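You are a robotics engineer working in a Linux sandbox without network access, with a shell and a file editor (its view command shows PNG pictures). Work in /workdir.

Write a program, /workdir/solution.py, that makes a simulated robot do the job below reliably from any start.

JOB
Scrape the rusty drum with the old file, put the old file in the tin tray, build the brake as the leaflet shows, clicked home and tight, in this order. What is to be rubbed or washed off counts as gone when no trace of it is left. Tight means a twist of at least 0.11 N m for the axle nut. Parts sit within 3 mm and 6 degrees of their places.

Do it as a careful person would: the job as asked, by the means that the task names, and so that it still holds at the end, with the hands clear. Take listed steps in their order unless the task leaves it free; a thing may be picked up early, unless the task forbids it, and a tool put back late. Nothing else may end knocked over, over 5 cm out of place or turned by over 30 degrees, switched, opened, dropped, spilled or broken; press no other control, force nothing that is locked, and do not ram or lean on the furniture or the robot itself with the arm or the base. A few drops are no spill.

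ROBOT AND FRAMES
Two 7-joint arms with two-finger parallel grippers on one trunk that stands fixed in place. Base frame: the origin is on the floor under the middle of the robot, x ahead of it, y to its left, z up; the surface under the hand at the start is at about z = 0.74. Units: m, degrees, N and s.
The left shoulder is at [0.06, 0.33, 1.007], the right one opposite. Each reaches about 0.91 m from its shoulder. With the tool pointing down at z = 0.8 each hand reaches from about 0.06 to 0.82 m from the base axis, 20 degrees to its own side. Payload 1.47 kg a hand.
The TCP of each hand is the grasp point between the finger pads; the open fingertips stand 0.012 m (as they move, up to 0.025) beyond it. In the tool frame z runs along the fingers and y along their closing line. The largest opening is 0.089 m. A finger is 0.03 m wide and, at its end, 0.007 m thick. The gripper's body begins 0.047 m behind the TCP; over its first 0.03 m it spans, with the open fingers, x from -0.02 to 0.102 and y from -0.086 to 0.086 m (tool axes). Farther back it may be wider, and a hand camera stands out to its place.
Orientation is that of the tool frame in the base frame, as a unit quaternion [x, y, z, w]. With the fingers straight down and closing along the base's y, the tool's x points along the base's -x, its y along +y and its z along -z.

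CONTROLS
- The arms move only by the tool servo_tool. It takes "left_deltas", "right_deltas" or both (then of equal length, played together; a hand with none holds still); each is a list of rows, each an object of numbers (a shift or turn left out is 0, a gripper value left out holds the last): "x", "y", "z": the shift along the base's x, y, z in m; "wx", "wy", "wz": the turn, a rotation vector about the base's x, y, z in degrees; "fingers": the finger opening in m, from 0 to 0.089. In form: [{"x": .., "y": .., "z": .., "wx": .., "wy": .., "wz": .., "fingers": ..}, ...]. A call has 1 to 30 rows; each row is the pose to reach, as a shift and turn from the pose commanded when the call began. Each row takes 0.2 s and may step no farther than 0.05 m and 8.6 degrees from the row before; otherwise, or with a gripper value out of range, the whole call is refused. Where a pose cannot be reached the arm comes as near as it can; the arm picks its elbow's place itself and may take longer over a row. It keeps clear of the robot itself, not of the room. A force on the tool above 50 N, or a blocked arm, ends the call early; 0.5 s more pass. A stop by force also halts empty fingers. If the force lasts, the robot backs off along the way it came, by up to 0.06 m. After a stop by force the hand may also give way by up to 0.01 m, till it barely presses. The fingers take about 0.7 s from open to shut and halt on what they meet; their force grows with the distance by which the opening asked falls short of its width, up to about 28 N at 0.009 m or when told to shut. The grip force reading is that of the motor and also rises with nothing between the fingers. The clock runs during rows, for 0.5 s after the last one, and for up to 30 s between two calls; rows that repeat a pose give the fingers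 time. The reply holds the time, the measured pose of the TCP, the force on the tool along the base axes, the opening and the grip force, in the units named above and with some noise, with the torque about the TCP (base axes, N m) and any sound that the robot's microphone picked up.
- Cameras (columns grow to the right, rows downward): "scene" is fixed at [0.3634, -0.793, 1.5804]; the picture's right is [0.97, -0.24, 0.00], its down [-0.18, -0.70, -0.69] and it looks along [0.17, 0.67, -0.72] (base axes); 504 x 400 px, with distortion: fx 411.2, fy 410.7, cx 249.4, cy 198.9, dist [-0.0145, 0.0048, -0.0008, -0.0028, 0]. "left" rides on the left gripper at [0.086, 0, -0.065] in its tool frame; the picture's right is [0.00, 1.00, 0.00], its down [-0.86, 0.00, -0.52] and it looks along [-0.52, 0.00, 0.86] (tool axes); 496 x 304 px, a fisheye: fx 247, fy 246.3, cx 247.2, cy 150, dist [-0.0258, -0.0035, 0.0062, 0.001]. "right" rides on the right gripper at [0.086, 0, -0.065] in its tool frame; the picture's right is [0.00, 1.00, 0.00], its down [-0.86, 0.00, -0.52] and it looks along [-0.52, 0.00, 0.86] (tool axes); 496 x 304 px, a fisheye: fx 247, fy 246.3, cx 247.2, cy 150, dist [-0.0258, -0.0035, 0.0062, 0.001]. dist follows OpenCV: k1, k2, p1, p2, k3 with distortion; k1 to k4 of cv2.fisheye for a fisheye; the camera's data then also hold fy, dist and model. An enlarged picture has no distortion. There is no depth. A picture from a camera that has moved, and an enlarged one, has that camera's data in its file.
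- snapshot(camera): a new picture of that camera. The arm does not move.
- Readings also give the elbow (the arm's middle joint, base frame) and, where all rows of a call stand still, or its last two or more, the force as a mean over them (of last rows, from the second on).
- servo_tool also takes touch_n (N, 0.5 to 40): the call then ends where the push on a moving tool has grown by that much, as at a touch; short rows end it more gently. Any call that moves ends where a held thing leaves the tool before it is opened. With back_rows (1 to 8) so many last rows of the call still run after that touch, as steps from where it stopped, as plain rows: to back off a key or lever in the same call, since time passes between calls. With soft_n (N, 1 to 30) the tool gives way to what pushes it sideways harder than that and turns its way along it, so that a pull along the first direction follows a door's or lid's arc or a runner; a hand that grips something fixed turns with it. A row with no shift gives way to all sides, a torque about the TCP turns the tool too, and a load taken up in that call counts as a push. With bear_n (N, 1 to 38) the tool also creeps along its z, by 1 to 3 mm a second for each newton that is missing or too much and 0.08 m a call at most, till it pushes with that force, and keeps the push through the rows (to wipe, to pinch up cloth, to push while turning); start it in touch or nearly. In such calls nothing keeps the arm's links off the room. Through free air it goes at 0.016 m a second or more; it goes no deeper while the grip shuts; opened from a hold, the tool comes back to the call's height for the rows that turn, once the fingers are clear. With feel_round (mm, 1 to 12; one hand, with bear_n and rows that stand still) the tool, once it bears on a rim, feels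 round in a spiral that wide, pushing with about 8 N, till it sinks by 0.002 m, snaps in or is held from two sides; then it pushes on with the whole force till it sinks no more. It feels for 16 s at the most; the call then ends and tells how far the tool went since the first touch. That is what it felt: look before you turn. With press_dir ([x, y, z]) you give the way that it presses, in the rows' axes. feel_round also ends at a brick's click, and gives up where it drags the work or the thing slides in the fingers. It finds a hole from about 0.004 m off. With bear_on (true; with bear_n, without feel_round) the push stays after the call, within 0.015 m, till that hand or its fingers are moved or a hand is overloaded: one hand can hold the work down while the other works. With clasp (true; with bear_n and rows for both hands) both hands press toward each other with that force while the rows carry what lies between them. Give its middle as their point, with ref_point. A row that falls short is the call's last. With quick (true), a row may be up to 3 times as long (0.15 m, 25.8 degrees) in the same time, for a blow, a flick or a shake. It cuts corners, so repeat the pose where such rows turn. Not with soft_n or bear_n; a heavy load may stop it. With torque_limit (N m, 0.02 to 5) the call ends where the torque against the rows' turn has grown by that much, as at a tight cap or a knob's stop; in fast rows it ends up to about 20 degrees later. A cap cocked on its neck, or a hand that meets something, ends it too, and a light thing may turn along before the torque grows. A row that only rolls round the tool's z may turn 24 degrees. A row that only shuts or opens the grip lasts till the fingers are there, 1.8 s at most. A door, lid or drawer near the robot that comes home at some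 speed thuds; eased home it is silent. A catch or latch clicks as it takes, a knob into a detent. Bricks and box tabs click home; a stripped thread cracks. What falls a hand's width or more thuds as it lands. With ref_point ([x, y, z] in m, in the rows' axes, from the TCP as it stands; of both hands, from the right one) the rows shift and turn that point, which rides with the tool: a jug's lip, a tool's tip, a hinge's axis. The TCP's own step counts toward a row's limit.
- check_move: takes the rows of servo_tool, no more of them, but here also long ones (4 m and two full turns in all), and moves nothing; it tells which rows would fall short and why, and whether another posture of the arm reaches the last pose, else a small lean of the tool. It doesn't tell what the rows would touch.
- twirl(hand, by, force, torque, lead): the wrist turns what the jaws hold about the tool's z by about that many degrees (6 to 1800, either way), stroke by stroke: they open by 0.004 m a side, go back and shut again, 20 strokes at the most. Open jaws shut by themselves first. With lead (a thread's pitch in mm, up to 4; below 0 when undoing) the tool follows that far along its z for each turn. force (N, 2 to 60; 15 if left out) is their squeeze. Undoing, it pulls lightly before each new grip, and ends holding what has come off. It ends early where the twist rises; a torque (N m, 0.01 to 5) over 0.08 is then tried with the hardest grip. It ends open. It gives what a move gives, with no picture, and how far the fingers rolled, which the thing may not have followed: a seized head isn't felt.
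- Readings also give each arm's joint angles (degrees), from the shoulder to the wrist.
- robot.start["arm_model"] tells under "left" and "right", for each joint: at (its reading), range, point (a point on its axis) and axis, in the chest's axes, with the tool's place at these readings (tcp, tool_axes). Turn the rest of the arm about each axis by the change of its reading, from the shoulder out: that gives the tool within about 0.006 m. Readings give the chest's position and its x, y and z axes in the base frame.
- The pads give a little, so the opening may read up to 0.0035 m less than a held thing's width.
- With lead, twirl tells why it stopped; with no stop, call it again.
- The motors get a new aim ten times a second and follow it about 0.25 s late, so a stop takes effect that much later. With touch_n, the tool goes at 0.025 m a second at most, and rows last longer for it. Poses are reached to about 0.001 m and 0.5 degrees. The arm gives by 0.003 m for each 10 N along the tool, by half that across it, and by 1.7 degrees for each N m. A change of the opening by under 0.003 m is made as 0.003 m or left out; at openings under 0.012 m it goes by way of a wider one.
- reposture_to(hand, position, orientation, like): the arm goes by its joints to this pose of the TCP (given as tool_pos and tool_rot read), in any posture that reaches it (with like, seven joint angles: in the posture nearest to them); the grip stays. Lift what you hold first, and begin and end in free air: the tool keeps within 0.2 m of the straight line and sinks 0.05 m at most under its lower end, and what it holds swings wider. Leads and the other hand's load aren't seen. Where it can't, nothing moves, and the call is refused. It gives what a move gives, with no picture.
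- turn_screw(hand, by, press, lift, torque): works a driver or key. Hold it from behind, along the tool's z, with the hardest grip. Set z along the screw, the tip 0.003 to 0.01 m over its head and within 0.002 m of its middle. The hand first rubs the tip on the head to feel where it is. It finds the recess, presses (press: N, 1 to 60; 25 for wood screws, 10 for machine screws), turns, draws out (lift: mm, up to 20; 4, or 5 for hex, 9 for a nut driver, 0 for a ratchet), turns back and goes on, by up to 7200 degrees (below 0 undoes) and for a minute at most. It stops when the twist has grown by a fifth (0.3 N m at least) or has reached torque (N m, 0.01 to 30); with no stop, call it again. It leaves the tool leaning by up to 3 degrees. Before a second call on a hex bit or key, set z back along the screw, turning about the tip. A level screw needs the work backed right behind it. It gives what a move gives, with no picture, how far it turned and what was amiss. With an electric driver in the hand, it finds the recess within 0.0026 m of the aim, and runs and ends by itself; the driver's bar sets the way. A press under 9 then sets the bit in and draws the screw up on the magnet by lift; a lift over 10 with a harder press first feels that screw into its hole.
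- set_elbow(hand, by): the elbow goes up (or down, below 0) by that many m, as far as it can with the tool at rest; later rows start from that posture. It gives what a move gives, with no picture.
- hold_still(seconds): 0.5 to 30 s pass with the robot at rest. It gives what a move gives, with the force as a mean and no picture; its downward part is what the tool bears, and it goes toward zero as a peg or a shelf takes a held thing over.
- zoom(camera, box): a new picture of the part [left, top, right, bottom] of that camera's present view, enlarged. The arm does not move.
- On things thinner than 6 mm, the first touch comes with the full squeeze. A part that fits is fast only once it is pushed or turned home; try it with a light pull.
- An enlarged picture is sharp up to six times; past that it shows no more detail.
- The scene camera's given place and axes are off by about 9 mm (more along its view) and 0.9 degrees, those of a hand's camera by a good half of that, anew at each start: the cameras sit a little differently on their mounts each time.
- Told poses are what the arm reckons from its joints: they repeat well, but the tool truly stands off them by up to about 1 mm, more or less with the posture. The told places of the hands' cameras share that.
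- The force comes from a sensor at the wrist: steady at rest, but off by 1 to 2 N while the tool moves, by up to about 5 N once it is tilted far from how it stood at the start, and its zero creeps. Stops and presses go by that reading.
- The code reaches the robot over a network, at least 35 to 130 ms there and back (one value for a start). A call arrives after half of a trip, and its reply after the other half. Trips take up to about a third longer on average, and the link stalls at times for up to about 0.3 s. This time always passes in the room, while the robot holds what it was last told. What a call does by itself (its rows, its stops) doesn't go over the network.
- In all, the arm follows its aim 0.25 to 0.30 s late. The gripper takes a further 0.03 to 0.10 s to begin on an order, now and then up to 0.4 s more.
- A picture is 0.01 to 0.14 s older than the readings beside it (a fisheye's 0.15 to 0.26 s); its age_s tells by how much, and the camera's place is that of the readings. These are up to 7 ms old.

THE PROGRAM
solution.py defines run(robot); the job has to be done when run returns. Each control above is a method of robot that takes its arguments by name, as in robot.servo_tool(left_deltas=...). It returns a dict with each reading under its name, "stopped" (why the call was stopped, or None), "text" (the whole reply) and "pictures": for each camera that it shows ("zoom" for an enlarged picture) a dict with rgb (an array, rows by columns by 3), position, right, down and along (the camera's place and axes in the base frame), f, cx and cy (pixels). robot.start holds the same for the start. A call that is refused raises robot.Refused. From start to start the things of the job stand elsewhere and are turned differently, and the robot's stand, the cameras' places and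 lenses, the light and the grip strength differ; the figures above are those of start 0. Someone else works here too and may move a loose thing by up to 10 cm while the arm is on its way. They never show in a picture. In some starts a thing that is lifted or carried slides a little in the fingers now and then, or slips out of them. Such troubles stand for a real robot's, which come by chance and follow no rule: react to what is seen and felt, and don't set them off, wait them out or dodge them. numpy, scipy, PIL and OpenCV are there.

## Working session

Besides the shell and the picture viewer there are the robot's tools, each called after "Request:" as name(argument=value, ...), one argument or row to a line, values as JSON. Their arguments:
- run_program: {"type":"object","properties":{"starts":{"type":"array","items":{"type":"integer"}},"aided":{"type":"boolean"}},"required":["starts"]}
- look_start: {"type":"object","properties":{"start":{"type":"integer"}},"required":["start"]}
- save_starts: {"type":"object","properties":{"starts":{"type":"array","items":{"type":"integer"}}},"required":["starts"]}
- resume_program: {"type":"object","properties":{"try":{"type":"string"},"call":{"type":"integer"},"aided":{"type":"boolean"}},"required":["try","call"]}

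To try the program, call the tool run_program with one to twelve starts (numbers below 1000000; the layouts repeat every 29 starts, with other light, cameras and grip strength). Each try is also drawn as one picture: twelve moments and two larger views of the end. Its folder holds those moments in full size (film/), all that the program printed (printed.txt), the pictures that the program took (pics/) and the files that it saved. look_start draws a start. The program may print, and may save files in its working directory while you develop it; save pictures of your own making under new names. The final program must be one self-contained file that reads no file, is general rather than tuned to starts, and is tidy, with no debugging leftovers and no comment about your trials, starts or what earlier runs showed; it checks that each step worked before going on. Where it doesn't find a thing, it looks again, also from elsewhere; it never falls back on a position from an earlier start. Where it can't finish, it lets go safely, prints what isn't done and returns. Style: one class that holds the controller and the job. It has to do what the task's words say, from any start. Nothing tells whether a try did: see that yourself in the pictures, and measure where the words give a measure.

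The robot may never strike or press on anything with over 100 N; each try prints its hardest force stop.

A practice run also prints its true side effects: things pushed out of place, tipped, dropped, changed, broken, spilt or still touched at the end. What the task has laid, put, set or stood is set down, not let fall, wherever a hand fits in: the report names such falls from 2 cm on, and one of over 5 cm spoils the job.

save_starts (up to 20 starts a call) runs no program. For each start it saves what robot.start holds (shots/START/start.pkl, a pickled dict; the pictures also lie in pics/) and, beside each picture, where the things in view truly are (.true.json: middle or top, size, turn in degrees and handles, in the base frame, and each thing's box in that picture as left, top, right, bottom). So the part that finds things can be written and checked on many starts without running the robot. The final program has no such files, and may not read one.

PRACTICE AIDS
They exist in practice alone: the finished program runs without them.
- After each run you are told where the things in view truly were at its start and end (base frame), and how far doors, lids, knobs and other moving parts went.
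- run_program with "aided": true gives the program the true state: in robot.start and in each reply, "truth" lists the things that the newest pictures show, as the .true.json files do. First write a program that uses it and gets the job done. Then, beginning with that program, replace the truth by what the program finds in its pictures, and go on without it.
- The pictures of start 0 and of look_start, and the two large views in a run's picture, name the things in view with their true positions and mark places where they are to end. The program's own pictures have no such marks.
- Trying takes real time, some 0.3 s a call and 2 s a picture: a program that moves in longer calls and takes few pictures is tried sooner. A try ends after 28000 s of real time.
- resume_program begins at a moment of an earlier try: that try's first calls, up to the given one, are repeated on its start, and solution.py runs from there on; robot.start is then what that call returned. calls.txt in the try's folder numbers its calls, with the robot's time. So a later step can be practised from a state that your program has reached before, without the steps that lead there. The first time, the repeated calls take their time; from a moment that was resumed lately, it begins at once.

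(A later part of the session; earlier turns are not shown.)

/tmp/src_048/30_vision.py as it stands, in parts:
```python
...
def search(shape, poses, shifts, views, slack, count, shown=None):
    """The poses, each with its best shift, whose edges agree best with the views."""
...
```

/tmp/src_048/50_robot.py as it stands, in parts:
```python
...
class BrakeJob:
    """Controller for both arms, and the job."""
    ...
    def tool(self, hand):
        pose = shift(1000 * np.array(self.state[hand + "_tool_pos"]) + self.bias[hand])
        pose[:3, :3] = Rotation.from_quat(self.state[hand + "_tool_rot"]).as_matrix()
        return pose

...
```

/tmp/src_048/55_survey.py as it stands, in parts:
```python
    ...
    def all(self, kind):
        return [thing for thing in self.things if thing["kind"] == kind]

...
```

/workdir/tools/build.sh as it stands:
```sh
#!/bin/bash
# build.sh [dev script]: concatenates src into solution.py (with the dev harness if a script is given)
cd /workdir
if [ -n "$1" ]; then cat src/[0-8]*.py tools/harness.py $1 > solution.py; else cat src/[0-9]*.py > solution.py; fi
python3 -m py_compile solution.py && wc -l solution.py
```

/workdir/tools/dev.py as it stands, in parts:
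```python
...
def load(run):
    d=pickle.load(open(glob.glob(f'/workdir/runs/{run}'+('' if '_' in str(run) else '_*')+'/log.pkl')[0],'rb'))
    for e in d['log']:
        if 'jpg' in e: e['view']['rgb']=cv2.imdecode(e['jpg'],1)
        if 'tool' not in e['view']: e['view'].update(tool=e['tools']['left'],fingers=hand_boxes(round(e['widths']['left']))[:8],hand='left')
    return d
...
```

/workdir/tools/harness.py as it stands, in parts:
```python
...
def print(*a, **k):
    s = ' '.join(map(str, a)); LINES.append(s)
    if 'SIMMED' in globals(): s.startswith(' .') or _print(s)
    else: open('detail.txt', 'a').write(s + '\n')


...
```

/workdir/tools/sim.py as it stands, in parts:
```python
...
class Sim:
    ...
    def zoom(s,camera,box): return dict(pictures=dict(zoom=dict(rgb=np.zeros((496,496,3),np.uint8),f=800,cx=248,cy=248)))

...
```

```bash
cd /workdir && cat > tools/picsheet.py <<'E'
import sys,glob,re,cv2,numpy as np
run=sys.argv[1]; calls=[int(x) for x in sys.argv[2].split(',')]; cols=int(sys.argv[3]) if len(sys.argv)>3 else 4; size=int(sys.argv[4]) if len(sys.argv)>4 else 320
zs=[int(l.split()[0]) for l in open(f'runs/{run}/calls.txt') if 'zoom' in l]
ps=sorted(glob.glob(f'runs/{run}/pics/*_zoom.png'),key=lambda p:int(re.search(r'(\d+)_zoom',p)[1]))
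ims=[]
for c in calls:
    i=int(np.argmin(np.abs(np.array(zs)-c))); im=cv2.resize(cv2.imread(ps[i]),(size,size),interpolation=cv2.INTER_AREA)
    cv2.putText(im,str(zs[i]),(4,18),0,0.6,(0,255,255),2); ims.append(im)
while len(ims)%cols: ims.append(np.zeros_like(ims[0]))
cv2.imwrite('view/a.png',np.vstack([np.hstack(ims[i:i+cols]) for i in range(0,len(ims),cols)]))
print(len(zs),len(ps))
E
python3 tools/picsheet.py 048_start88 447,449,451,484,488,490,492,549,551,553,555,614 4 320
```

```text
250 250
```

View /workdir/view/a.png

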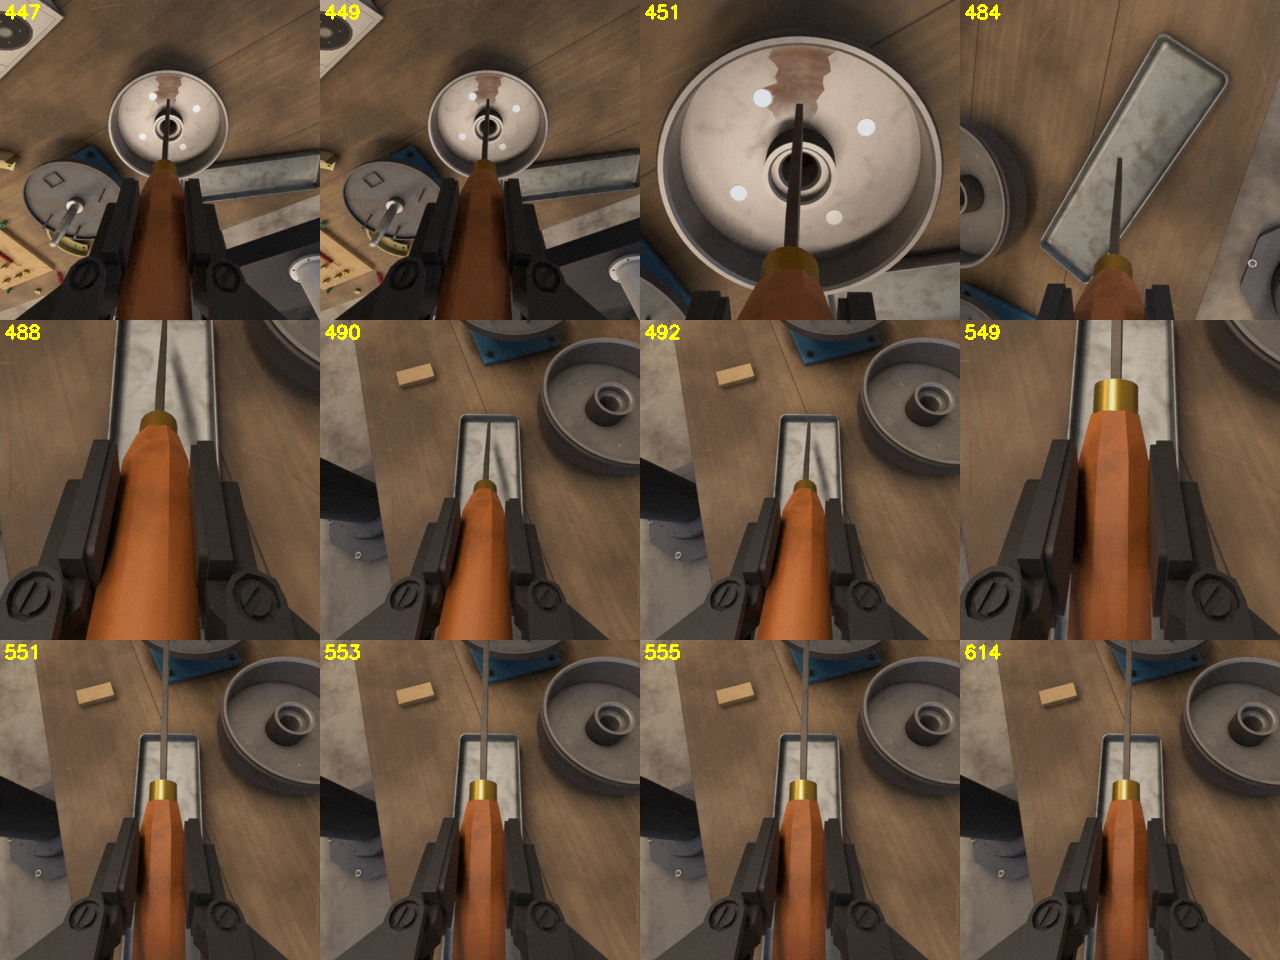

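```bash
cd /workdir && cat a7.py && sed -n 80,140p tools/harness.py && python3 - <<'E'
s=open('/workdir/tools/harness.py').read()
if 'SCENE_AT_TRAY' not in s:
    s+='''

# SCENE_AT_TRAY
_rise = BrakeJob.rise
def _rise2(j, hand, height, *a, **k):
    if height == 150 and 'SIMMED' not in globals():
        j.robot.snapshot(camera='scene'); j.robot.zoom(camera='scene', box=[150, 200, 350, 400]); j.robot.snapshot(camera='right')
        print('   stuck in tray; tool', j.tool(hand)[:3, 3], 'held', j.load[hand]['held'][:3, 3], j.load[hand]['held'][:3, 0], 'tray', j.all('tray')[0]['pose'][:3, 3])
    return _rise(j, hand, height, *a, **k)
BrakeJob.rise = _rise2
'''
    open('/workdir/tools/harness.py','w').write(s)
E
tools/build.sh a7.py
```

```text
def main(j):
    j.do_job()
tap('grab', lambda j, r, first, h, *a: say(j, h, 'grabbed', j.aim[h]))
tap('scrape_sector', lambda j, r, first, d, az, n: print('#%d t%.0f scraped' % (j.robot.n, j.state['time']), az, apply(j.load['right']['held'], FILE_END), j.width('right')))
tap('hand_over', lambda j, r, first, h, *a: say(j, OTHER[h], 'taken over'))
tap('press', lambda j, r, first, h, f, *a, **k: WATCH and say(j, h, '  press %g %s' % (f, k or ''), WATCH[0] @ inv(j.load[h]['held']) if j.load[h] else placed(j.tool(h), WATCH[0][:3, 3])))
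tap('follow', lambda j, r, first, paths, *a, **k: DEEP and WATCH and [say(j, h, '     follow', WATCH[0] @ inv(j.load[h]['held'])) for h in paths if j.load[h]])
tap('unload', lambda j, r, first, h, f: WATCH and j.load[h] and say(j, h, '  unloaded', WATCH[0] @ inv(j.load[h]['held']) if j.load[h] else None))
tap('move', lambda j, r, first, h, *a, **k: WATCH and 'touch_n' in k and j.load[h] and say(j, h, '  touch', WATCH[0] @ inv(j.load[h]['held'])))
tap('carry', lambda j, r, first, d, goal, *a, **k: print('   carried', (d['pose'] - j.plate)[:3, 3], 'lag', *[(j.tool(h) - j.aim[h])[:3, 3] for h in j.arm], 'F', *[j.force(h) for h in j.arm], 'w %.1f %.1f' % tuple(j.width(h) for h in j.arm)))
tap('swing', lambda j, r, first, h, pose, q: np.abs(j.joints(h) - q).max() > 8 and print('   posture off', j.joints(h) - q))
_attempt = BrakeJob.attempt
def attempt_(j, step, *a):
    checkpoint(j, '%d%s' % (len(CHECK), step.args[0] if isinstance(step, partial) else step.__name__)); return _attempt(j, step, *a)
BrakeJob.attempt = attempt_
_seat = BrakeJob.seat
def seat_(j, h, goal, *a):
    WATCH[:] = [goal]
    try: return _seat(j, h, goal, *a)
    finally: WATCH.clear()
BrakeJob.seat = seat_
_poke = BrakeJob.poke
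def poke_(j, th, goal):
    WATCH[:] = [shift(np.r_[goal[:2, 3], apply(goal, j.shapes[th['kind']]['skin'])[:, 2].max() + 1.4] + fingertip(0) * Z)]
    try: r = _poke(j, th, goal); print('   poked', th['kind'], r); return r
    finally: WATCH.clear()
BrakeJob.poke = poke_
FIELDS = ('things', 'plate', 'board', 'table', 'mount', 'bias', 'load', 'rusty')


def checkpoint(j, name):
    CHECK[name] = (j.robot.n, pickle.dumps({k: getattr(j, k) for k in FIELDS})); print('== CHECKPOINT', name, 'call', j.robot.n, 't%.0f' % j.state['time'], flush=True)


def run(robot):
    j = BrakeJob(Proxy(robot))
    if 'RESUME' in globals():
        j.robot.n = RESUME[1]; vars(j).update(pickle.loads(bytes.fromhex(RESUME[2]))); j.aim = {h: j.tool(h) for h in j.arm}
    try: main(j)
    except Exception: print(''.join(l for l in traceback.format_exc().splitlines(True) if '~~' not in l and '^^' not in l)[-900:])
    finally:
        if 'SIMMED' not in globals():
            _print('\n'.join(l[:110] for l in LINES if l.startswith(('Looking', 'MODE', 'There', 'Not', 'Done', 'Stopped')))[-500:]); _print([l for l in LINES if 'CHECKP' in l][-1:], LINES[-1].strip()[-90:])
        pickle.dump(dict(log=LOG, things=j.things, mount=j.mount, plate=j.plate, check=CHECK, truth=list(TRUTH.values())), open('log.pkl', 'wb'))


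def which(j):
    s = j.robot.start
    return {-1509829: 0, -1239422: 1, -1938821: 2, -1707225: 3, -1598267: 4, -2243191: 5, -1050430: 6, -1207398: 7, -1290254: 8, -788536: 9, -2004119: 10, -1128596: 11, -921331: 12, -1971270: 13, -1965335: 14, -2227204: 15, -2036321: 16, -1167628: 17, -2037276: 18, -2822108: 19}.get(round(s["left_tool_pos"][0]*1e4+s["right_tool_pos"][1]*1e7))
2559 solution.py
```

Request:
run_program(
  starts=[88,99],
)

```text
start 88: the program ran to its end; ended at 4446 s after 2785 calls; force stops 0; side effects: none; picture: runs/049_start88/film.png
truly, at the start (base frame, m): old file middle [0.397, 0.05, 0.752], turned -84.0 degrees; rusty drum middle [0.701, -0.163, 0.776], turned 14.0 degrees; tray top [0.458, -0.284, 0.744], turned -110.0 degrees; new brake shoe middle [0.519, 0.182, 0.755], turned 82.0 degrees; hold-down spring middle [0.41, 0.524, 0.747], turned 24.0 degrees; wheel bearing middle [0.837, 0.438, 0.746], turned 131.0 degrees; new brake shoe middle [0.753, 0.195, 0.755], turned 2.0 degrees; wheel bearing middle [0.573, 0.439, 0.758], turned -156.0 degrees; bearing spacer middle [0.724, 0.412, 0.772], turned 139.0 degrees; wheel cylinder middle [0.687, 0.3, 0.753], turned 21.0 degrees; return spring middle [0.546, 0.382, 0.757], turned 180.0 degrees; spring retainer middle [0.459, 0.39, 0.756], turned 99.0 degrees; return spring middle [0.37, 0.352, 0.745], turned -31.0 degrees; spring retainer middle [0.359, 0.453, 0.744], turned 177.0 degrees; axle nut middle [0.812, 0.32, 0.746], turned -47.0 degrees; grease cap middle [0.643, 0.588, 0.758], turned -93.0 degrees
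truly, at the end (base frame, m): old file middle [0.456, -0.289, 0.756], turned 70.0 degrees; rusty drum middle [0.613, 0.04, 0.839], turned -48.0 degrees; tray top [0.458, -0.284, 0.744], turned -110.0 degrees; new brake shoe middle [0.614, 0.097, 0.815], turned 90.0 degrees; wheel bearing middle [0.613, 0.04, 0.87], turned 74.0 degrees; new brake shoe middle [0.614, -0.018, 0.815], turned -90.0 degrees; wheel bearing middle [0.613, 0.04, 0.818], turned 46.0 degrees; bearing spacer middle [0.613, 0.04, 0.844], turned 106.0 degrees; wheel cylinder middle [0.679, 0.04, 0.814], turned 90.0 degrees; return spring middle [0.653, 0.04, 0.817], turned -90.0 degrees; spring retainer middle [0.613, 0.109, 0.835], turned -9.0 degrees; return spring middle [0.573, 0.04, 0.817], turned 90.0 degrees; spring retainer middle [0.613, -0.029, 0.835], turned 129.0 degrees; axle nut middle [0.613, 0.04, 0.882], turned -29.0 degrees; grease cap middle [0.564, 0.23, 0.758], turned 71.0 degrees; tin tray middle [0.458, -0.284, 0.75], turned -110.0 degrees
Looking again: the cylinder is not where it was
Looking again: a thing slipped out of the fingers
Looking again: the fingers met something
Looking again: the cap is not held
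Looking again: the cap does not go in
Looking again: the cap is not where it was
Looking again: the cap does not go in
Looking again: the cap is not where it was
Looking again: the cap does not go in
Looking again: the cap is not where it was
Stopped, because it went wrong too often
Not done: fitting the cap
['== CHECKPOINT 18cap call 1276 t2191'] .#2785 t4446 repos l [ 339.9  479.7 1067. ] F [ 0.8 -0.4 -0.4] M [ 6 13  3] w60.5 g0 n0

start 99: the program ran to its end; ended at 2385 s after 1374 calls; force stops 0; side effects: none; picture: runs/049_start99/film.png
truly, at the start (base frame, m): old file middle [0.315, 0.045, 0.752], turned -85.0 degrees; rusty drum middle [0.554, -0.203, 0.776], turned 11.0 degrees; tray top [0.348, -0.262, 0.744], turned -95.0 degrees; new brake shoe middle [0.39, 0.22, 0.755], turned -179.0 degrees; hold-down spring middle [0.422, 0.414, 0.759], turned 55.0 degrees; wheel bearing middle [0.728, 0.314, 0.746], turned 92.0 degrees; new brake shoe middle [0.659, 0.08, 0.755], turned 176.0 degrees; hold-down spring middle [0.503, 0.448, 0.759], turned 83.0 degrees; wheel bearing middle [0.619, 0.593, 0.746], turned 67.0 degrees; bearing spacer middle [0.549, 0.381, 0.772], turned 156.0 degrees; wheel cylinder middle [0.49, 0.577, 0.751], turned -164.0 degrees; return spring middle [0.341, 0.371, 0.757], turned 51.0 degrees; spring retainer middle [0.476, 0.224, 0.744], turned -145.0 degrees; return spring middle [0.439, 0.505, 0.757], turned -103.0 degrees; spring retainer middle [0.266, 0.308, 0.744], turned 166.0 degrees; axle nut middle [0.26, 0.389, 0.746], turned 113.0 degrees
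truly, at the end (base frame, m): old file middle [0.348, -0.27, 0.756], turned 85.0 degrees; rusty drum middle [0.513, 0.04, 0.839], turned -54.0 degrees; tray top [0.348, -0.262, 0.744], turned -95.0 degrees; new brake shoe middle [0.512, 0.097, 0.815], turned 90.0 degrees; wheel bearing middle [0.513, 0.04, 0.87], turned 44.0 degrees; new brake shoe middle [0.513, -0.018, 0.815], turned -90.0 degrees; wheel bearing middle [0.513, 0.04, 0.818], turned 86.0 degrees; bearing spacer middle [0.513, 0.04, 0.844], turned 117.0 degrees; wheel cylinder middle [0.579, 0.04, 0.814], turned 90.0 degrees; return spring middle [0.553, 0.04, 0.817], turned 90.0 degrees; return spring middle [0.473, 0.04, 0.817], turned -90.0 degrees; spring retainer middle [0.513, -0.029, 0.835], turned 142.0 degrees; axle nut middle [0.513, 0.04, 0.882], turned 90.0 degrees; grease cap middle [0.513, 0.04, 0.882], turned 97.0 degrees; tin tray middle [0.348, -0.262, 0.75], turned -95.0 degrees
Done.
['== CHECKPOINT 18cap call 1325 t2317'] .#1374 t2385 repos l [ 340.7  480.2 1067.2] F [-0.7  1.2  0.4] M [-16  -9  -3] w0.0 g23 n0
```

```bash
cd /workdir && grep -v '^ \.\|posture off' runs/049_start88/detail.txt | sed -n '/CHECKPOINT 17/,$p' | cut -c1-190 | head -130
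```

```text
== CHECKPOINT 17mount_nut call 1207 t1964
   [181] glance nut [-0.3 -0.9 -0.1] [ 0.   0.  -0.2] q 0.91
#1216 t1977 picked nut lean 10 left [803.5 321.5 770. ] F [1.3 0.1 1.6] w 18.9
   [182] held nut [0.4 0.4 0.3] [0.  0.1 0. ] q 0.9
#1234 t1996 set down left [531.7 264.8 836.1] F [ 1.5  0.2 -0.7] w 34.4
   [185] glance nut [ 1.   0.1 -0.1] [ 0.  0. -0.] q 0.92
#1245 t2017 picked nut lean 0 left [561.8 239.5 769.3] F [ 1.1 -0.2  0.4] w 18.9
   [186] held nut [-0.2  0.4  0.1] [-0.1  0.5  0.1] q 0.91
   #1258 twirl: fingers rolled: 600.0 | strokes: 5
   #1263 twirl: fingers rolled: 600.0 | strokes: 5
   #1268 twirl: fingers rolled: 600.0 | strokes: 4
   #1272 twirl: fingers rolled: 330.0 | strokes: 4 | stopped: the twist at the wrist rose to the torque asked for
   [187] glance nut [-0.4 -0.4  1. ] [-0.1  0.   0.7] q 0.87
== CHECKPOINT 18cap call 1276 t2191
   [188] glance cap [ 0.6 -0.3  0.2] [-0.  0.  0.] q 0.8
#1286 t2207 picked cap lean 0 left [642.4 586.6 766.8] F [ 1.2 -0.5  0.1] w 51.5
   #1289 repos: heard: thud | stopped (left hand): the held thing left the tool
Looking again: a thing slipped out of the fingers
   [201] examine cap False [839.  303.4 760.4] tilt 0
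   [203] examine cap False [612.5  39.8 884.4] tilt 0
   [205] examine cap False [612.5  39.8 906.4] tilt 0
   [213] examine cap False [867.1 357.4 760.4] tilt 0
   [215] examine cap False [917.1 357.3 760.4] tilt 0
   [217] examine cap False [ 439.9 -265.8  760.4] tilt 0
   [219] examine cap False [ 458.  -213.9  760.4] tilt 0
   [233] examine cap False [847.  311.4 760.4] tilt 0
   [235] examine cap False [ 439.7 -399.8  760.4] tilt 0
   [237] examine cap False [ 510.1 -174.   760.4] tilt 0
   [239] examine cap False [612.5  39.8 884.4] tilt 0
   [241] examine cap False [612.5  39.8 906.4] tilt 0
   [249] examine cap False [879.1 363.3 760.4] tilt 0
   [251] examine cap False [ 452.  -227.9  760.4] tilt 0
   [253] examine cap False [ 431.9 -281.8  760.4] tilt 0
   [255] examine cap False [849.  317.4 760.4] tilt 0
#1561 t2582 surveyed
   [271] glance cap [0.4 0.8 0.1] [0.  0.  0.3] q 0.56
Looking again: the fingers met something
#1620 t2669 surveyed
   [286] glance cap [ 0.1 -0.1 -0. ] [-0.  -0.  -0.9] q 0.57
#1630 t2702 picked cap lean 25 left [827.4 281.  779.9] F [ 1.4  0.2 -1.3] w 7.7
Looking again: the cap is not held
   [299] examine cap False [853.  305.4 760.4] tilt 0
   [301] examine cap False [612.5  39.8 884.4] tilt 0
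   [303] examine cap False [612.5  39.8 906.4] tilt 0
   [311] examine cap False [907.1 357.3 760.4] tilt 0
   [313] examine cap False [869.1 381.4 760.4] tilt 0
   [315] examine cap False [ 989.4 -576.9  760.4] tilt 0
   [317] examine cap False [ 437.9 -271.8  760.4] tilt 0
   [331] examine cap False [857.  311.4 760.4] tilt 0
   [333] examine cap False [ 439.7 -399.8  760.4] tilt 0
   [335] examine cap False [ 472.1 -169.9  760.4] tilt 0
   [337] examine cap False [ 514.1 -180.   760.4] tilt 0
   [339] examine cap False [612.5  39.8 884.4] tilt 0
   [341] examine cap False [612.5  39.8 906.4] tilt 0
   [349] examine cap False [879.1 365.3 760.4] tilt 0
   [351] examine cap False [ 452.  -227.9  760.4] tilt 0
   [353] examine cap False [ 431.9 -281.8  760.4] tilt 0
   [355] examine cap False [ 498.  -238.   760.4] tilt 0
#1906 t3080 surveyed
   [371] glance cap [-1.6 -0.6  0. ] [-0.   0.  -0.1] q 0.5
#1916 t3094 picked cap lean 30 left [838.  307.1 772.7] F [ 1.   0.9 -0.8] w 51.2
   [372] held cap [-0.3  0.3 -0. ] [ 0.  -1.3  0. ] q 0.61
   [373] held cap [-0.1  0.1 -0. ] [ 0.  -1.2  0. ] q 0.57
#1929 t3108   touch left off [ 0.7  0.1 32.6] [-0.4  0.2 -0.1] F [ 0.8  0.9 -0.3] w 51.2
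#1933 t3115   unloaded left off [ 1.5 -0.6 32.4] [0.  0.1 0.1] F [1.3 1.1 1.8] w 51.2
#1934 t3117   press 6 {'upright': np.True_} left off [ 1.5 -0.7 32.4] [-0.1 -0.   0.1] F [-0.4  2.   5.5] w 51.2
   #1935 servo: the left tool went since the first touch: [0.0022, 0.0001, 0.0]
#1935 t3134   press 10 {'feel_round': 2} left off [ 3.7 -0.3 32.7] [ 0.1 -0.3 -0.5] F [0.9 2.7 7.4] w 51.2
#1939 t3141   unloaded left off [ 2.9 -1.9 32.6] [-0.1  0.2  0.3] F [0.8 0.8 0.6] w 51.2
   #1940 servo: the left tool went since the first touch: [0.0001, -0.0011, 0.0]
#1940 t3158   press 10 {'feel_round': 3.5} left off [ 3.1 -3.  32.6] [-0.1 -0.7 -0.1] F [2.9 2.3 6.7] w 51.2
#1944 t3165   unloaded left off [ 1.4 -4.7 32.8] [0.  1.  0.5] F [0.6 1.  2. ] w 51.2
#1945 t3166   unloaded left off [ 1.4 -4.6 32.8] [0.1 0.9 0.6] F [1.1 0.8 0.3] w 51.2
#1946 t3167   touch left off [ 1.1 -4.7 43.7] [0.1 0.9 0.6] F [ 0.6  1.1 -1. ] w 51.2
   [374] held cap [1.3 0.2 0.9] [ 0.  -0.2  0. ] q 0.66
   [375] held cap [-0.5  0.   0.3] [ 0. -1.  0.] q 0.65
#1958 t3177   touch left off [ 0.5  0.6 32.5] [ 0.3 -0.1 -0.2] F [ 0.5  1.3 -0.5] w 50.8
#1962 t3184   unloaded left off [ 1.1  0.6 32.4] [-0.4  0.2  0.1] F [1.9 1.  2. ] w 50.8
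#1963 t3186   press 6 {'upright': np.True_} left off [ 1.   0.6 32.4] [-0.4  0.1  0.1] F [0.2 1.8 4.7] w 50.8
   #1964 servo: the left tool went since the first touch: [0.0016, -0.0002, 0.0]
#1964 t3203   press 10 {'feel_round': 2} left off [ 2.8  0.1 32.5] [-0.4 -0.4 -0.6] F [0.7 2.9 6.6] w 50.8
#1968 t3210   unloaded left off [ 3.  -1.  32.5] [-0.   0.3  0.4] F [0.1 1.1 0.2] w 50.8
   #1969 servo: the left tool went since the first touch: [-0.0009, -0.0017, 0.0]
#1969 t3227   press 10 {'feel_round': 3.5} left off [ 2.4 -2.7 32.5] [ 0.1 -0.4 -0.2] F [3.2 1.2 5.5] w 50.8
#1973 t3234   unloaded left off [ 1.  -3.9 32.6] [0.1 0.7 0.8] F [0.5 0.9 2. ] w 50.8
#1974 t3235   unloaded left off [ 0.9 -3.8 32.6] [0.  0.9 0.8] F [1.1 0.8 0.3] w 50.8
#1975 t3236   touch left off [ 0.5 -3.6 43.5] [0.  0.9 0.8] F [ 0.8  1.  -1.1] w 50.8
Looking again: the cap does not go in
   [376] held cap [-0.1  0.  -0.2] [-0.  -0.8 -0. ] q 0.67
   [377] held cap [ 1.5 -0.  -2.6] [-0. -1. -0.] q 0.71
   [378] examine cap False [562.5 229.8 760.4] tilt 0
Looking again: the cap is not where it was
   [392] examine cap False [560.8 217.9 760.4] tilt 0
   [394] examine cap False [612.5  39.8 884.4] tilt 0
   [396] examine cap False [612.5  39.8 906.4] tilt 0
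   [404] examine cap False [574.9 231.9 760.4] tilt 0
   [406] examine cap False [ 454.  -225.9  760.4] tilt 0
   [408] examine cap False [ 433.9 -279.8  760.4] tilt 0
   [410] examine cap False [ 993.4 -576.9  760.4] tilt 0
   [424] examine cap False [558.9 227.9 760.4] tilt 0
   [426] examine cap False [ 439.7 -399.8  760.4] tilt 0
   [428] examine cap False [ 510.1 -174.   760.4] tilt 0
   [430] examine cap False [612.5  39.8 884.4] tilt 0
   [432] examine cap False [612.5  39.8 906.4] tilt 0
   [440] examine cap False [ 452.  -225.9  760.4] tilt 0
   [442] examine cap False [582.8 225.9 760.4] tilt 0
   [444] examine cap False [ 433.9 -279.8  760.4] tilt 0
   [446] examine cap False [ 498.  -236.   760.4] tilt 0
   [460] examine cap False [556.8 221.9 760.4] tilt 0
   [462] examine cap False [ 486.1 -171.9  760.4] tilt 0
   [464] examine cap False [ 516.1 -184.   760.4] tilt 0
   [466] examine cap False [ 451.7 -377.9  760.4] tilt 0
   [468] examine cap False [612.5  39.8 884.4] tilt 0
   [470] examine cap False [612.5  39.8 906.4] tilt 0
   [478] examine cap False [ 997.4 -576.9  760.4] tilt 0
   [480] examine cap False [581.  287.9 760.4] tilt 0
#2336 t3724 surveyed
   [484] glance cap [ 0.2  0.4 -0. ] [ 0. -0. -0.] q 0.56
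#2347 t3739 picked cap lean 0 left [562.6 230.3 770.8] F [ 0.9 -0.2 -0.2] w 51.5
   [485] held cap [-0.7  0.3  0.1] [-0.  -0.6 -0. ] q 0.67
   [486] held cap [-0.2  0.2  0.4] [-0.   0.3  0. ] q 0.58
#2360 t3753   touch left off [ 0.1 -0.8 32.7] [0.4 0.  0.1] F [0.9 0.2 0. ] w 51.2
#2364 t3760   unloaded left off [ 1.4 -1.4 33.1] [-0.3 -0.4 -0.4] F [0.9 0.3 2.2] w 51.2
#2365 t3762   press 6 {'upright': np.True_} left off [ 1.3 -1.3 33.1] [-0.5 -0.7 -0.4] F [ 1.6 -0.7  5.4] w 51.2
   #2366 servo: the left tool went since the first touch: [0.0015, 0.0002, -0.0001]
#2366 t3779   press 10 {'feel_round': 2} left off [ 2.6 -1.2 32.7] [-0.  -0.3 -1.2] F [-0.6  0.8  7.5] w 51.2
#2370 t3786   unloaded left off [ 3.  -1.7 32.7] [-0.1  0.2  0.9] F [1.3 0.1 0.5] w 51.2
   #2371 servo: the left tool went since the first touch: [0.0007, 0.0, 0.0001]
#2371 t3803   press 10 {'feel_round': 3.5} left off [ 3.7 -1.6 32.9] [-0.2 -0.4  0.4] F [ 2.9 -0.1  6.1] w 51.2
#2375 t3810   unloaded left off [ 3.2 -1.9 32.6] [0.  0.7 0.4] F [0.8 0.3 2.3] w 51.2
```

```bash
cd /workdir && sed -n '/CHECKPOINT 2stow/,/CHECKPOINT 3/p' runs/049_start88/detail.txt | cut -c1-170 | head -40; sed -n '/CHECKPOINT 18/,$p' runs/049_start99/detail.txt | cut -c1-170 | tail -42
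```

```text
== CHECKPOINT 2stow_file call 415 t825
 .#416 t828 repos r [ 436.6 -286.8 1070.8] F [ 0.4  1.2 -0.6] M [-18   9  -8] w23.9 g28 n0 
 .#419 t832 repos r [ 340.2 -282.5 1048.4] F [ 0.2  1.8 -0.4] M [-19   9 -13] w23.9 g28 n0 
   [84] tray [-154.9 -325.5  -60. ] yaw 70.0
 .#422 t839 repos r [ 446.7 -317.5  988.7] F [3.2 2.4 0.2] M [-40  31  23] w23.9 g28 n0 
 .#423 t841 servo r [ 446.9 -317.3  924. ] F [3.2 2.4 0. ] M [-38  32  24] w23.9 g28 n4 
   [86] glance tray [-0.4  0.2  0. ] [ 0.  -0.   0.5] q 0.36
 .#426 t843 servo r [ 446.2 -318.   954.3] F [3.4 2.3 0.1] M [-39  34  27] w23.9 g29 n2 
 .#427 t845 repos r [ 444.8 -302.6 1071.5] F [ 1.   0.7 -0.3] M [-14  18   0] w23.9 g28 n0 
 .#430 t849 repos r [ 372.7 -366.9 1049.4] F [1.1 2.1 0.5] M [-29  27 -13] w23.9 g28 n0 
   [87] tray [-154.1 -322.5  -60. ] yaw 70.2
 .#433 t854 repos r [ 448.1 -314.9  954.8] F [ 3.3  2.5 -0.1] M [-40  32  24] w23.9 g28 n0 
 .#434 t856 servo r [ 446.8 -313.8  921.9] F [3.3 2.4 0.3] M [-43  34  26] w23.9 g28 n3 
   [89] glance tray [ 0.3 -0.1  0. ] [ 0.   0.  -0.2] q 0.5
   [90] held file [-0.1  0.1 -0. ] [-0.2 -0.2  0.2] q 0.86
 .#439 t859 servo r [ 446.6 -317.   902.5] F [ 3.4  2.4 -0.1] M [-37  33  26] w23.9 g28 n2 
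 .#440 t866 servo r [ 432.1 -356.8  771.5] F [4.  1.9 1.6] M [-35  36  30] w23.9 g28 n10 {'touch_n': 9}
 .#441 t866 servo r [ 431.8 -357.2  771.4] F [2.4 1.6 1.6] M [-33  34  27] w23.9 g28 n1 {'touch_n': 9}
 .#442 t868 servo r [ 431.9 -357.3  771.1] F [3.2 1.7 2.2] M [-40  36  26] w23.9 g28 n1 {'touch_n': 9}
 .#443 t868 servo r [ 431.7 -357.5  771.1] F [2.8 1.4 2.3] M [-37  36  25] w23.9 g28 n1 {'touch_n': 9}
 .#444 t870 servo r [ 432.  -356.6  771.2] F [3.1 2.2 1.1] M [-33  29  24] w34.4 g0 n1 
 .#445 t871 servo r [ 431.8 -356.8  831.3] F [3.4 2.3 1.2] M [-36  32  26] w34.4 g0 n3 
 .#446 t872 servo r [ 432.  -357.   831.3] F [3.2 2.2 1.1] M [-33  30  24] w88.3 g0 n1 
 .#447 t874 repos r [ 450.3 -304.4  976.6] F [1.2 1.  0.9] M [-17  18  -2] w88.3 g0 n0 
 .#450 t878 repos r [ 441.3 -398.3  953.8] F [1.4 1.  1. ] M [-18  22  -1] w88.3 g0 n0 
 .#453 t884 repos r [ 460.1 -284.   982.7] F [0.3 1.1 0.6] M [-13   6  -6] w88.3 g0 n0 
 .#456 t887 repos r [ 400.4 -206.3  962.4] F [0.6 1.9 1. ] M [-17  16 -19] w88.3 g0 n0 
   [93] tray [-154.8 -325.3  -60. ] yaw 70.0
== CHECKPOINT 3turn_drum call 458 t888
 .#1338 t2340 servo l [649.4 376.2 954.7] F [-0.7  1.  -0.1] M [-13  -8  -3] w51.4 g28 n5 
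 .#1339 t2342 repos l [513.7  41.  955.6] F [-0.6  0.9  0. ] M [-13 -10  -3] w51.4 g28 n0 
 .#1340 t2344 servo l [512.6  39.3 932.8] F [-0.7  0.9 -0.2] M [-12 -10  -3] w51.4 g27 n2 
   [205] held cap [-0.  -0.  -0.4] [-0.  -0.5 -0. ] q 0.78
   [206] held cap [-0.  -0.  -0.3] [-0.  -0.5 -0. ] q 0.77
 .#1345 t2348 servo l [513.   40.4 926.2] F [-0.9  0.8 -0.1] M [-10 -13  -3] w51.4 g28 n2 
 .#1346 t2348 servo l [512.6  40.2 924.7] F [-0.9  0.8 -0.1] M [-11 -13  -3] w51.4 g27 n2 
 .#1347 t2349 servo l [513.3  40.2 926.2] F [-0.8  0.8 -0.1] M [-10 -11  -3] w51.4 g28 n2 
 .#1349 t2353 servo l [512.8  40.2 893.1] F [-1.3  1.3  0.7] M [-11  -9  -4] w51.4 g28 n2 {'touch_n': 3}
#1349 t2353   touch left off [-0.2 -0.1  1.6] [-0.1 -0.3  0. ] F [-1.3  1.3  0.7] w 51.4
 .#1350 t2355 servo l [512.9  40.2 893. ] F [-1.9  1.6  6.3] M [-10  -2  -3] w51.4 g28 n8 {'bear_n': 6}
#1350 t2355   press 6 {'upright': np.False_} left off [-0.1 -0.1  1.5] [-0.2 -0.5  0. ] F [-1.9  1.6  6.3] w 51.4
 .#1351 t2357 servo l [512.9  40.  892.7] F [-3.   3.  14.9] M [-8 -5 -3] w51.4 g28 n8 {'bear_n': 14}
#1351 t2357   press 14  left off [-0.1 -0.3  1.2] [-0.3 -0.9  0.1] F [-3.   3.  14.9] w 51.4
 .#1352 t2358 servo l [512.8  40.3 892.8] F [-1.1  0.7  7.4] M [-13 -14  -3] w51.4 g28 n3 
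 .#1353 t2360 servo l [512.9  40.3 892.9] F [-1.2  1.   4.8] M [-14 -15  -3] w51.4 g28 n3 
 .#1354 t2361 servo l [512.9  40.5 892.9] F [-0.8  0.9  3.3] M [-15 -14  -3] w51.4 g28 n3 
#1354 t2361   unloaded left off [-0.1  0.2  1.4] [-0.3 -0.5  0. ] F [-0.8  0.9  3.3] w 51.4
 .#1355 t2362 servo l [512.6  41.1 891.4] F [-0.7  1.2  0.4] M [-16  -8  -3] w56.7 g0 n1 
 .#1356 t2363 servo l [512.4  40.6 934.7] F [-0.7  1.   0.1] M [-13  -9  -3] w56.7 g0 n3 
   [207] glance cap [-0.2  0.4  0.9] [ 0.1  0.2 -0. ] q 0.81
 .#1359 t2365 servo l [512.4  40.5 935. ] F [-0.6  1.1  0.2] M [-15  -7  -4] w0.0 g23 n1 
 .#1360 t2366 servo l [512.5  40.6 936.2] F [-0.6  0.8  0.2] M [-11  -8  -3] w0.0 g23 n2 
 .#1361 t2367 servo l [513.3  39.6 935.2] F [-0.6  0.8  0.3] M [-11  -7  -3] w0.0 g23 n2 
 .#1362 t2368 servo l [513.2  39.8 936.1] F [-0.6  0.9  0.5] M [-11  -9  -3] w0.0 g23 n2 
 .#1363 t2369 servo l [512.5  40.8 936.1] F [-0.6  1.   0.4] M [-13  -9  -3] w0.0 g23 n2 
 .#1364 t2370 servo l [514.   40.5 935.5] F [-0.6  0.8  0.5] M [-11  -8  -3] w0.0 g23 n2 
 .#1365 t2371 servo l [512.8  39.8 935.3] F [-0.7  0.9  0.5] M [-12  -9  -3] w0.0 g23 n2 
 .#1366 t2372 servo l [512.9  40.1 926.1] F [-0.9  0.9  1.1] M [-11  -8  -3] w0.0 g22 n2 {'touch_n': 3}
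 .#1367 t2375 servo l [512.9  40.  925.8] F [-2.1  1.6  8.1] M [-8  1 -3] w0.0 g22 n8 {'bear_n': 8}
#1367 t2375   press 8  left off [-0.1 -0.2 -0. ] [0. 0. 0.] F [-2.1  1.6  8.1] w 0.0
   #1368 servo: heard: snap
 .#1368 t2377 servo l [512.   40.1 924.5] F [-3.6  3.3 21.8] M [ 3 17 -3] w0.0 g23 n8 {'bear_n': 20}
#1368 t2377   press 20  left off [-1.  -0.1 -1.3] [0. 0. 0.] F [-3.6  3.3 21.8] w 0.0
 .#1369 t2378 servo l [512.1  40.1 924.6] F [-2.1  1.3 12. ] M [-7  4 -1] w0.0 g22 n3 
 .#1370 t2379 servo l [512.1  40.1 924.7] F [-0.1  0.   7.4] M [-13  -3  -1] w0.0 g22 n3 
 .#1371 t2380 servo l [512.2  40.1 924.7] F [-0.6  0.6  5. ] M [-11  -5  -2] w0.0 g22 n3 
 .#1372 t2381 servo l [510.7  41.  941.4] F [-0.6  0.7  0.4] M [-9 -7 -3] w0.0 g23 n1 
   poked cap True
Done.
 .#1373 t2382 servo l [511.4  40.7 956.6] F [-0.6  1.1  0.4] M [-16  -8  -3] w0.0 g22 n2 
 .#1374 t2385 repos l [ 340.7  480.2 1067.2] F [-0.7  1.2  0.4] M [-16  -9  -3] w0.0 g23 n0 
```

```bash
cd /workdir && python3 tools/show.py 049_start88 188,201,202,271,286,371,372,374,378,379,484,485 4 0.6; grep -n "cap" src/20_shapes.py src/30_vision.py src/40_hand.py
```

```text
(894, 1192, 3)
src/20_shapes.py:153:        cap=finished(lathe([(23.5, -18), (25.6, -18), (25.6, 14), (22, 18), (0, 18), (0, 15), (23.5, 13)], 3,
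src/30_vision.py:217:        steps, tilts = (20, 20, 50), range(0, 181 if kind in ("cap", "nut") else 91, 18)
src/40_hand.py:156:LONG, ROUND = ("shoe", "spring", "file"), ("bearing", "spacer", "coil", "retainer", "cap")
src/40_hand.py:192:                          retainer=(16, upright(-4, 4)), cap=(51.5, upright(-14, 18)),
src/40_hand.py:201:    reach, slack = dict(spacer=20, cap=18).get(kind, 6), dict(shoe=5).get(kind, 1.6)
src/40_hand.py:283:STOCK = dict(file=(1, "odd"), shoe=(2, "odd"), spring=(2, "red"), bearing=(2, "odd"), cap=(1, "grey"),
src/40_hand.py:294:         ("bearing", shift(0, 0, 70.2), 34), ("nut", shift(0, 0, 82), 22), ("cap", shift(0, 0, 82), 34)]
src/40_hand.py:296:SNAPS = ("cylinder", "spring", "retainer", "cap")
```

View /workdir/view/a.png

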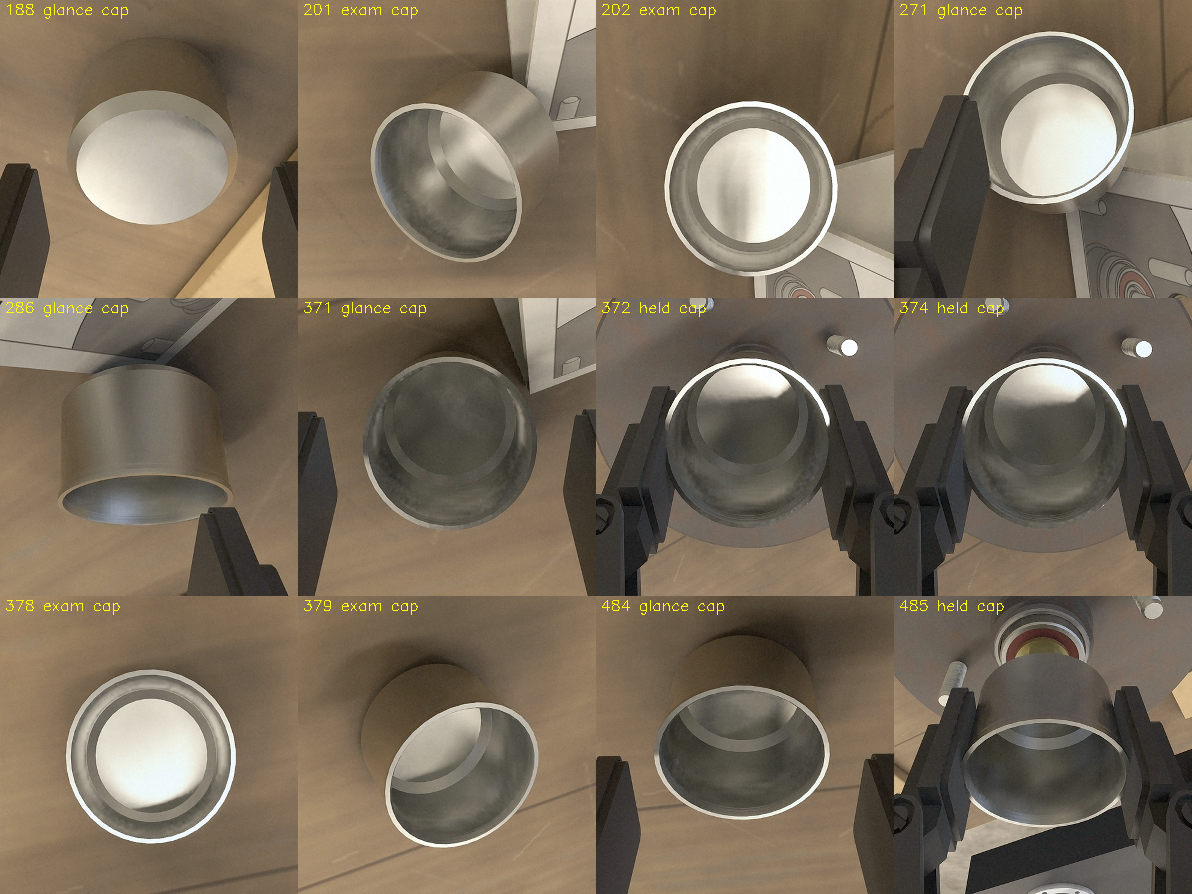

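```bash
cd /workdir && sed -n 1,165p src/20_shapes.py
```

```text
# ---------------------------------------------------------------- shapes
# A shape is a dict of lists: "solids" (inside tests), "edges" (point, tangent),
# "walls" (round faces, whose outline depends on the eye) and "skin" (surface points).


def ring(centre, radius, step, span=180):
    count = max(10, int(np.radians(2 * span) * radius / step))
    out = compass((np.arange(count) + 0.5) * 2 * span / count - span)
    return dict(edges=[np.hstack([centre + radius * out, np.cross(Z, out)])])


def line(a, b, step):
    a, b = np.array(a, float), np.array(b, float)
    count = max(1, round(norm(b - a) / step))
    along = (np.arange(count)[:, None] + 0.5) / count
    return dict(edges=[np.hstack([a + (b - a) * along, np.tile(unit(b - a), (count, 1))])])


def join(*shapes):
    return {key: sum((s.get(key, []) for s in shapes), []) for key in ("solids", "edges", "walls", "skin")}


def moved(pose, shape):
    shape, back = join(shape), inv(pose)
    return dict(
        solids=[lambda p, inside=inside: inside(apply(back, p)) for inside in shape["solids"]],
        edges=[np.hstack([apply(pose, e[:, :3]), e[:, 3:] @ pose[:3, :3].T]) for e in shape["edges"]],
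        walls=[(pose @ own, *rest) for own, *rest in shape["walls"]],
        skin=[apply(pose, s) for s in shape["skin"]])


def lathe(profile, step, span=180, creases=None):
    """Solid made by turning a closed (radius, height) profile about z, by span to either side."""
    corners = np.array(profile, float)
    low, cell = corners.min(0) - 0.3, 0.1
    section = np.zeros(((corners.max(0) + 0.4 - low) / cell).astype(int)[::-1], np.uint8)
    cv2.fillPoly(section, [np.round((corners - low) / cell).astype(np.int32)], 1)

    def inside(p):
        col = np.clip((np.hypot(p[..., 0], p[..., 1]) - low[0]) / cell + 0.5, 0, section.shape[1] - 1)
        row = np.clip((p[..., 2] - low[1]) / cell + 0.5, 0, section.shape[0] - 1)
        hit = section[row.astype(int), col.astype(int)] > 0
        return hit if span == 180 else hit & (np.abs(heading(p)) < span)

    pieces = [dict(solids=[inside])]
    for i, (a, b) in enumerate(zip(corners, np.roll(corners, -1, 0))):
        if a[0] > 0 and (creases is None or i in creases):
            pieces.append(ring(a[1] * Z, a[0], step, span))
        if b[1] - a[1] > step / 2 and a[0] > 0:
            pieces.append(dict(walls=[(np.eye(4), a, b, span, round((b[1] - a[1]) / step + 0.01))]))
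        if span < 180:
            pieces += [line(a[0] * out + a[1] * Z, b[0] * out + b[1] * Z, step)
                       for out in compass(np.array([-span, span]))]
        for along in spaced(0, norm(b - a), 3)[:-1]:
            radius, height = a + unit(b - a) * along
            pieces.append(dict(skin=[ring(height * Z, radius, 3, span)["edges"][0][:, :3]]))
    return join(*pieces)


def tube(inner, outer, bottom, top, step, **more):
    return lathe([(inner, bottom), (outer, bottom), (outer, top), (inner, top)], step, **more)


def rod(a, b, radius, step, **more):
    a, b = np.array(a, float), np.array(b, float)
    return moved(frame(b - a, origin=a), tube(0, radius, 0, norm(b - a), step, **more))


def block(low, high, step):
    low, high = np.array(low, float), np.array(high, float)
    corners = grid(*zip(low, high))
    points = grid(*(spaced(a, b, max(3, step / 2)) for a, b in zip(low, high)))
    return join(dict(solids=[lambda p: ((p > low) & (p < high)).all(-1)],
                     skin=[points[((points == low) | (points == high)).any(1)]]),
                *(line(a, b, step) for a in corners for b in corners
                  if (a != b).sum() == 1 and (b >= a).all()))


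def loop(x, y, height, step):
    """The edges of a level rectangle that reaches x and y to either side."""
    corners = np.array([(x, y, height), (-x, y, height), (-x, -y, height), (x, -y, height)])
    edges = [line(a, b, step)["edges"][0] for a, b in zip(corners, np.roll(corners, 1, 0))]
    return dict(edges=edges, skin=[edge[:, :3] for edge in edges])


def blind(shape):
    """The shape as an obstacle only."""
    return dict(solids=shape["solids"], skin=shape["skin"])


def finished(*pieces):
    shape = join(*pieces)
    shape.update(edges=np.vstack([np.zeros((0, 6))] + shape["edges"]), skin=np.vstack(shape["skin"]))
    middle = shape["skin"].mean(0)
    shape.update(radius=norm(shape["skin"]).max(), middle=middle, size=norm(shape["skin"] - middle).max())
    return shape


def hidden(shape, points, eye):
    """Which points the shape hides from the eye (all in the shape's axes)."""
    far = shape["radius"] + min(norm(points).max(), 2 * shape["radius"])
    reach = np.geomspace(2.5, far + 2, int(24 + far / 5)) - 2
    ray = points[:, None] + unit(eye - points)[:, None] * reach[:, None]
    return np.any([inside(ray).any(1) for inside in shape["solids"]], 0)


def outline(shape, eye):
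    """The edge samples (point, tangent) of a shape that show from the eye."""
    edges, lifts = [shape["edges"]], [0 * shape["edges"][:, :3]]
    for pose, a, b, span, count in shape["walls"]:
        own = apply(inv(pose), eye)
        slope = (b[0] - a[0]) / (b[1] - a[1])
        cosine = (a[0] + slope * (own[2] - a[1])) / max(np.hypot(*own[:2]), 1e-6)
        if abs(cosine) > 0.9:
            continue
        for side in wrap(heading(own) + np.degrees(np.arccos(cosine)) * np.array([-1, 1])):
            if abs(side) <= span:
                out = compass(side)
                ends = apply(pose, [a[0] * out + a[1] * Z, b[0] * out + b[1] * Z])
                edges += line(*ends, norm(ends[1] - ends[0]) / count)["edges"]
                lifts.append(np.tile(0.3 * pose[:3, :3] @ out, (count, 1)))
    edges = np.vstack(edges)
    return edges[~hidden(shape, edges[:, :3] + np.vstack(lifts), eye)]


STUD = 54.5
BOARD = np.array([340.0, 210.0, 12.0])


def make_shapes():
    """The things of the job, in mm, each with z up as it sits in the finished brake."""
    both = (-1, 1)
    hexagon = 10.97 * compass(np.arange(7) * 60.0)
    boot = [(0, 18), (11, 18), (11, 20), (10.3, 22), (7.5, 22.5), (7, 25), (4, 25), (4, 27), (0, 27)]
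    drum = join(lathe([(91.5, 0), (95, 0), (97.5, 5), (97.5, 10), (95, 10.5), (95, 42.5), (92, 45.5), (26, 45.5),
                       (26, 41.5), (89.5, 41.5), (89.5, 3)], 6, creases=[0, 1, 5, 6]),
                lathe([(26, 11), (26, 61), (23.5, 61.5), (23.5, 66.2), (22.8, 67), (21.4, 67), (20.2, 66), (20.2, 61),
                       (13.4, 61), (13.4, 21), (20.2, 21), (20.2, 12.5), (22, 11)], 3, creases=[0, 3, 5, 8, 9, 12]))
    stud = join(lathe([(0, 45.5), (4.8, 45.5), (4.8, 72), (4.1, 73), (0, 73)], 2, creases=[3]), ring(41 * Z, 6.5, 2))
    studs = join(*(moved(shift(STUD * out), stud) for out in compass(np.arange(4) * 90.0)))
    return dict(
        drum=finished(drum, studs), studs=finished(blind(drum), studs),
        bearing=finished(lathe([(8.7, -5), (9.7, -6), (19, -6), (19.95, -5), (19.95, 5), (19, 6), (9.7, 6), (8.7, 5)], 2.5),
                         *(ring(6 * s * Z, r, 2.5) for s in both for r in (12, 17))),
        spacer=finished(lathe([(8.8, -19), (9.8, -20), (12, -20), (12, 20), (9.8, 20), (8.8, 19)], 2)),
        coil=finished(tube(3.8, 6.2, -6.2, 6.2, 1.2)),
        retainer=finished(lathe([(2.5, -3), (3.5, -4), (8, -4), (8, 4), (3.5, 4), (2.5, 3)], 1.2)),
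        nut=finished(tube(6.2, 12.7, -6, -3.6, 1.8, creases=[0, 1, 2]), tube(6.2, 9.8, -3.6, 6, 1.8, creases=[3]),
                     *(line(a + z * Z, b + z * Z, 1.8) for a, b in zip(hexagon, hexagon[1:]) for z in (-3.6, 6)),
                     *(line(a - 3.6 * Z, a + 6 * Z, 1.8) for a in hexagon[1:])),
        cap=finished(lathe([(23.5, -18), (25.6, -18), (25.6, 14), (22, 18), (0, 18), (0, 15), (23.5, 13)], 3,
                           creases=[0, 1, 2, 3])),
        cylinder=finished(rod(-18 * Y, 18 * Y, 11, 2), block((-10, -13, -16), (10, 13, -8.5), 2),
                          *(moved(frame(s * Y), lathe(boot, 2, creases=[7])) for s in both)),
        spring=finished(rod(-35 * Y, 35 * Y, 4.6, 3, creases=[]),
                        *(rod((0, 38 * s, -4), (0, 55.9 * s, -4), 0.9, 1.5, creases=[]) for s in both),
                        *(rod((0, 55 * s, -4), (0, 55 * s, -13.7), 0.9, 1, creases=[]) for s in both)),
        shoe=finished(tube(83, 85, 0, 30, 5, span=61), tube(85, 89, 0, 30, 5, span=52, creases=[1, 2]),
                      tube(57, 83, 13.2, 16.8, 5, span=61, creases=[0, 3]),
                      *(ring((x, y * s, 16.8), r, 1.5) for s in both for x, y, r in ((55, 40, 2.6), (40, 55, 3.5))),
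                      ring((69, 0, 16.8), 2.6, 1.5)),
        plate=finished(lathe([(0, -4), (101.9, -4), (101.9, 7), (99.3, 7), (99.3, 0), (0, 0)], 9, creases=[1, 2, 3, 4]),
                       lathe([(0, 0), (16, 0), (16, 12), (8.4, 12), (8.4, 73.5), (5.9, 76.2), (5.9, 93), (5, 94),
```

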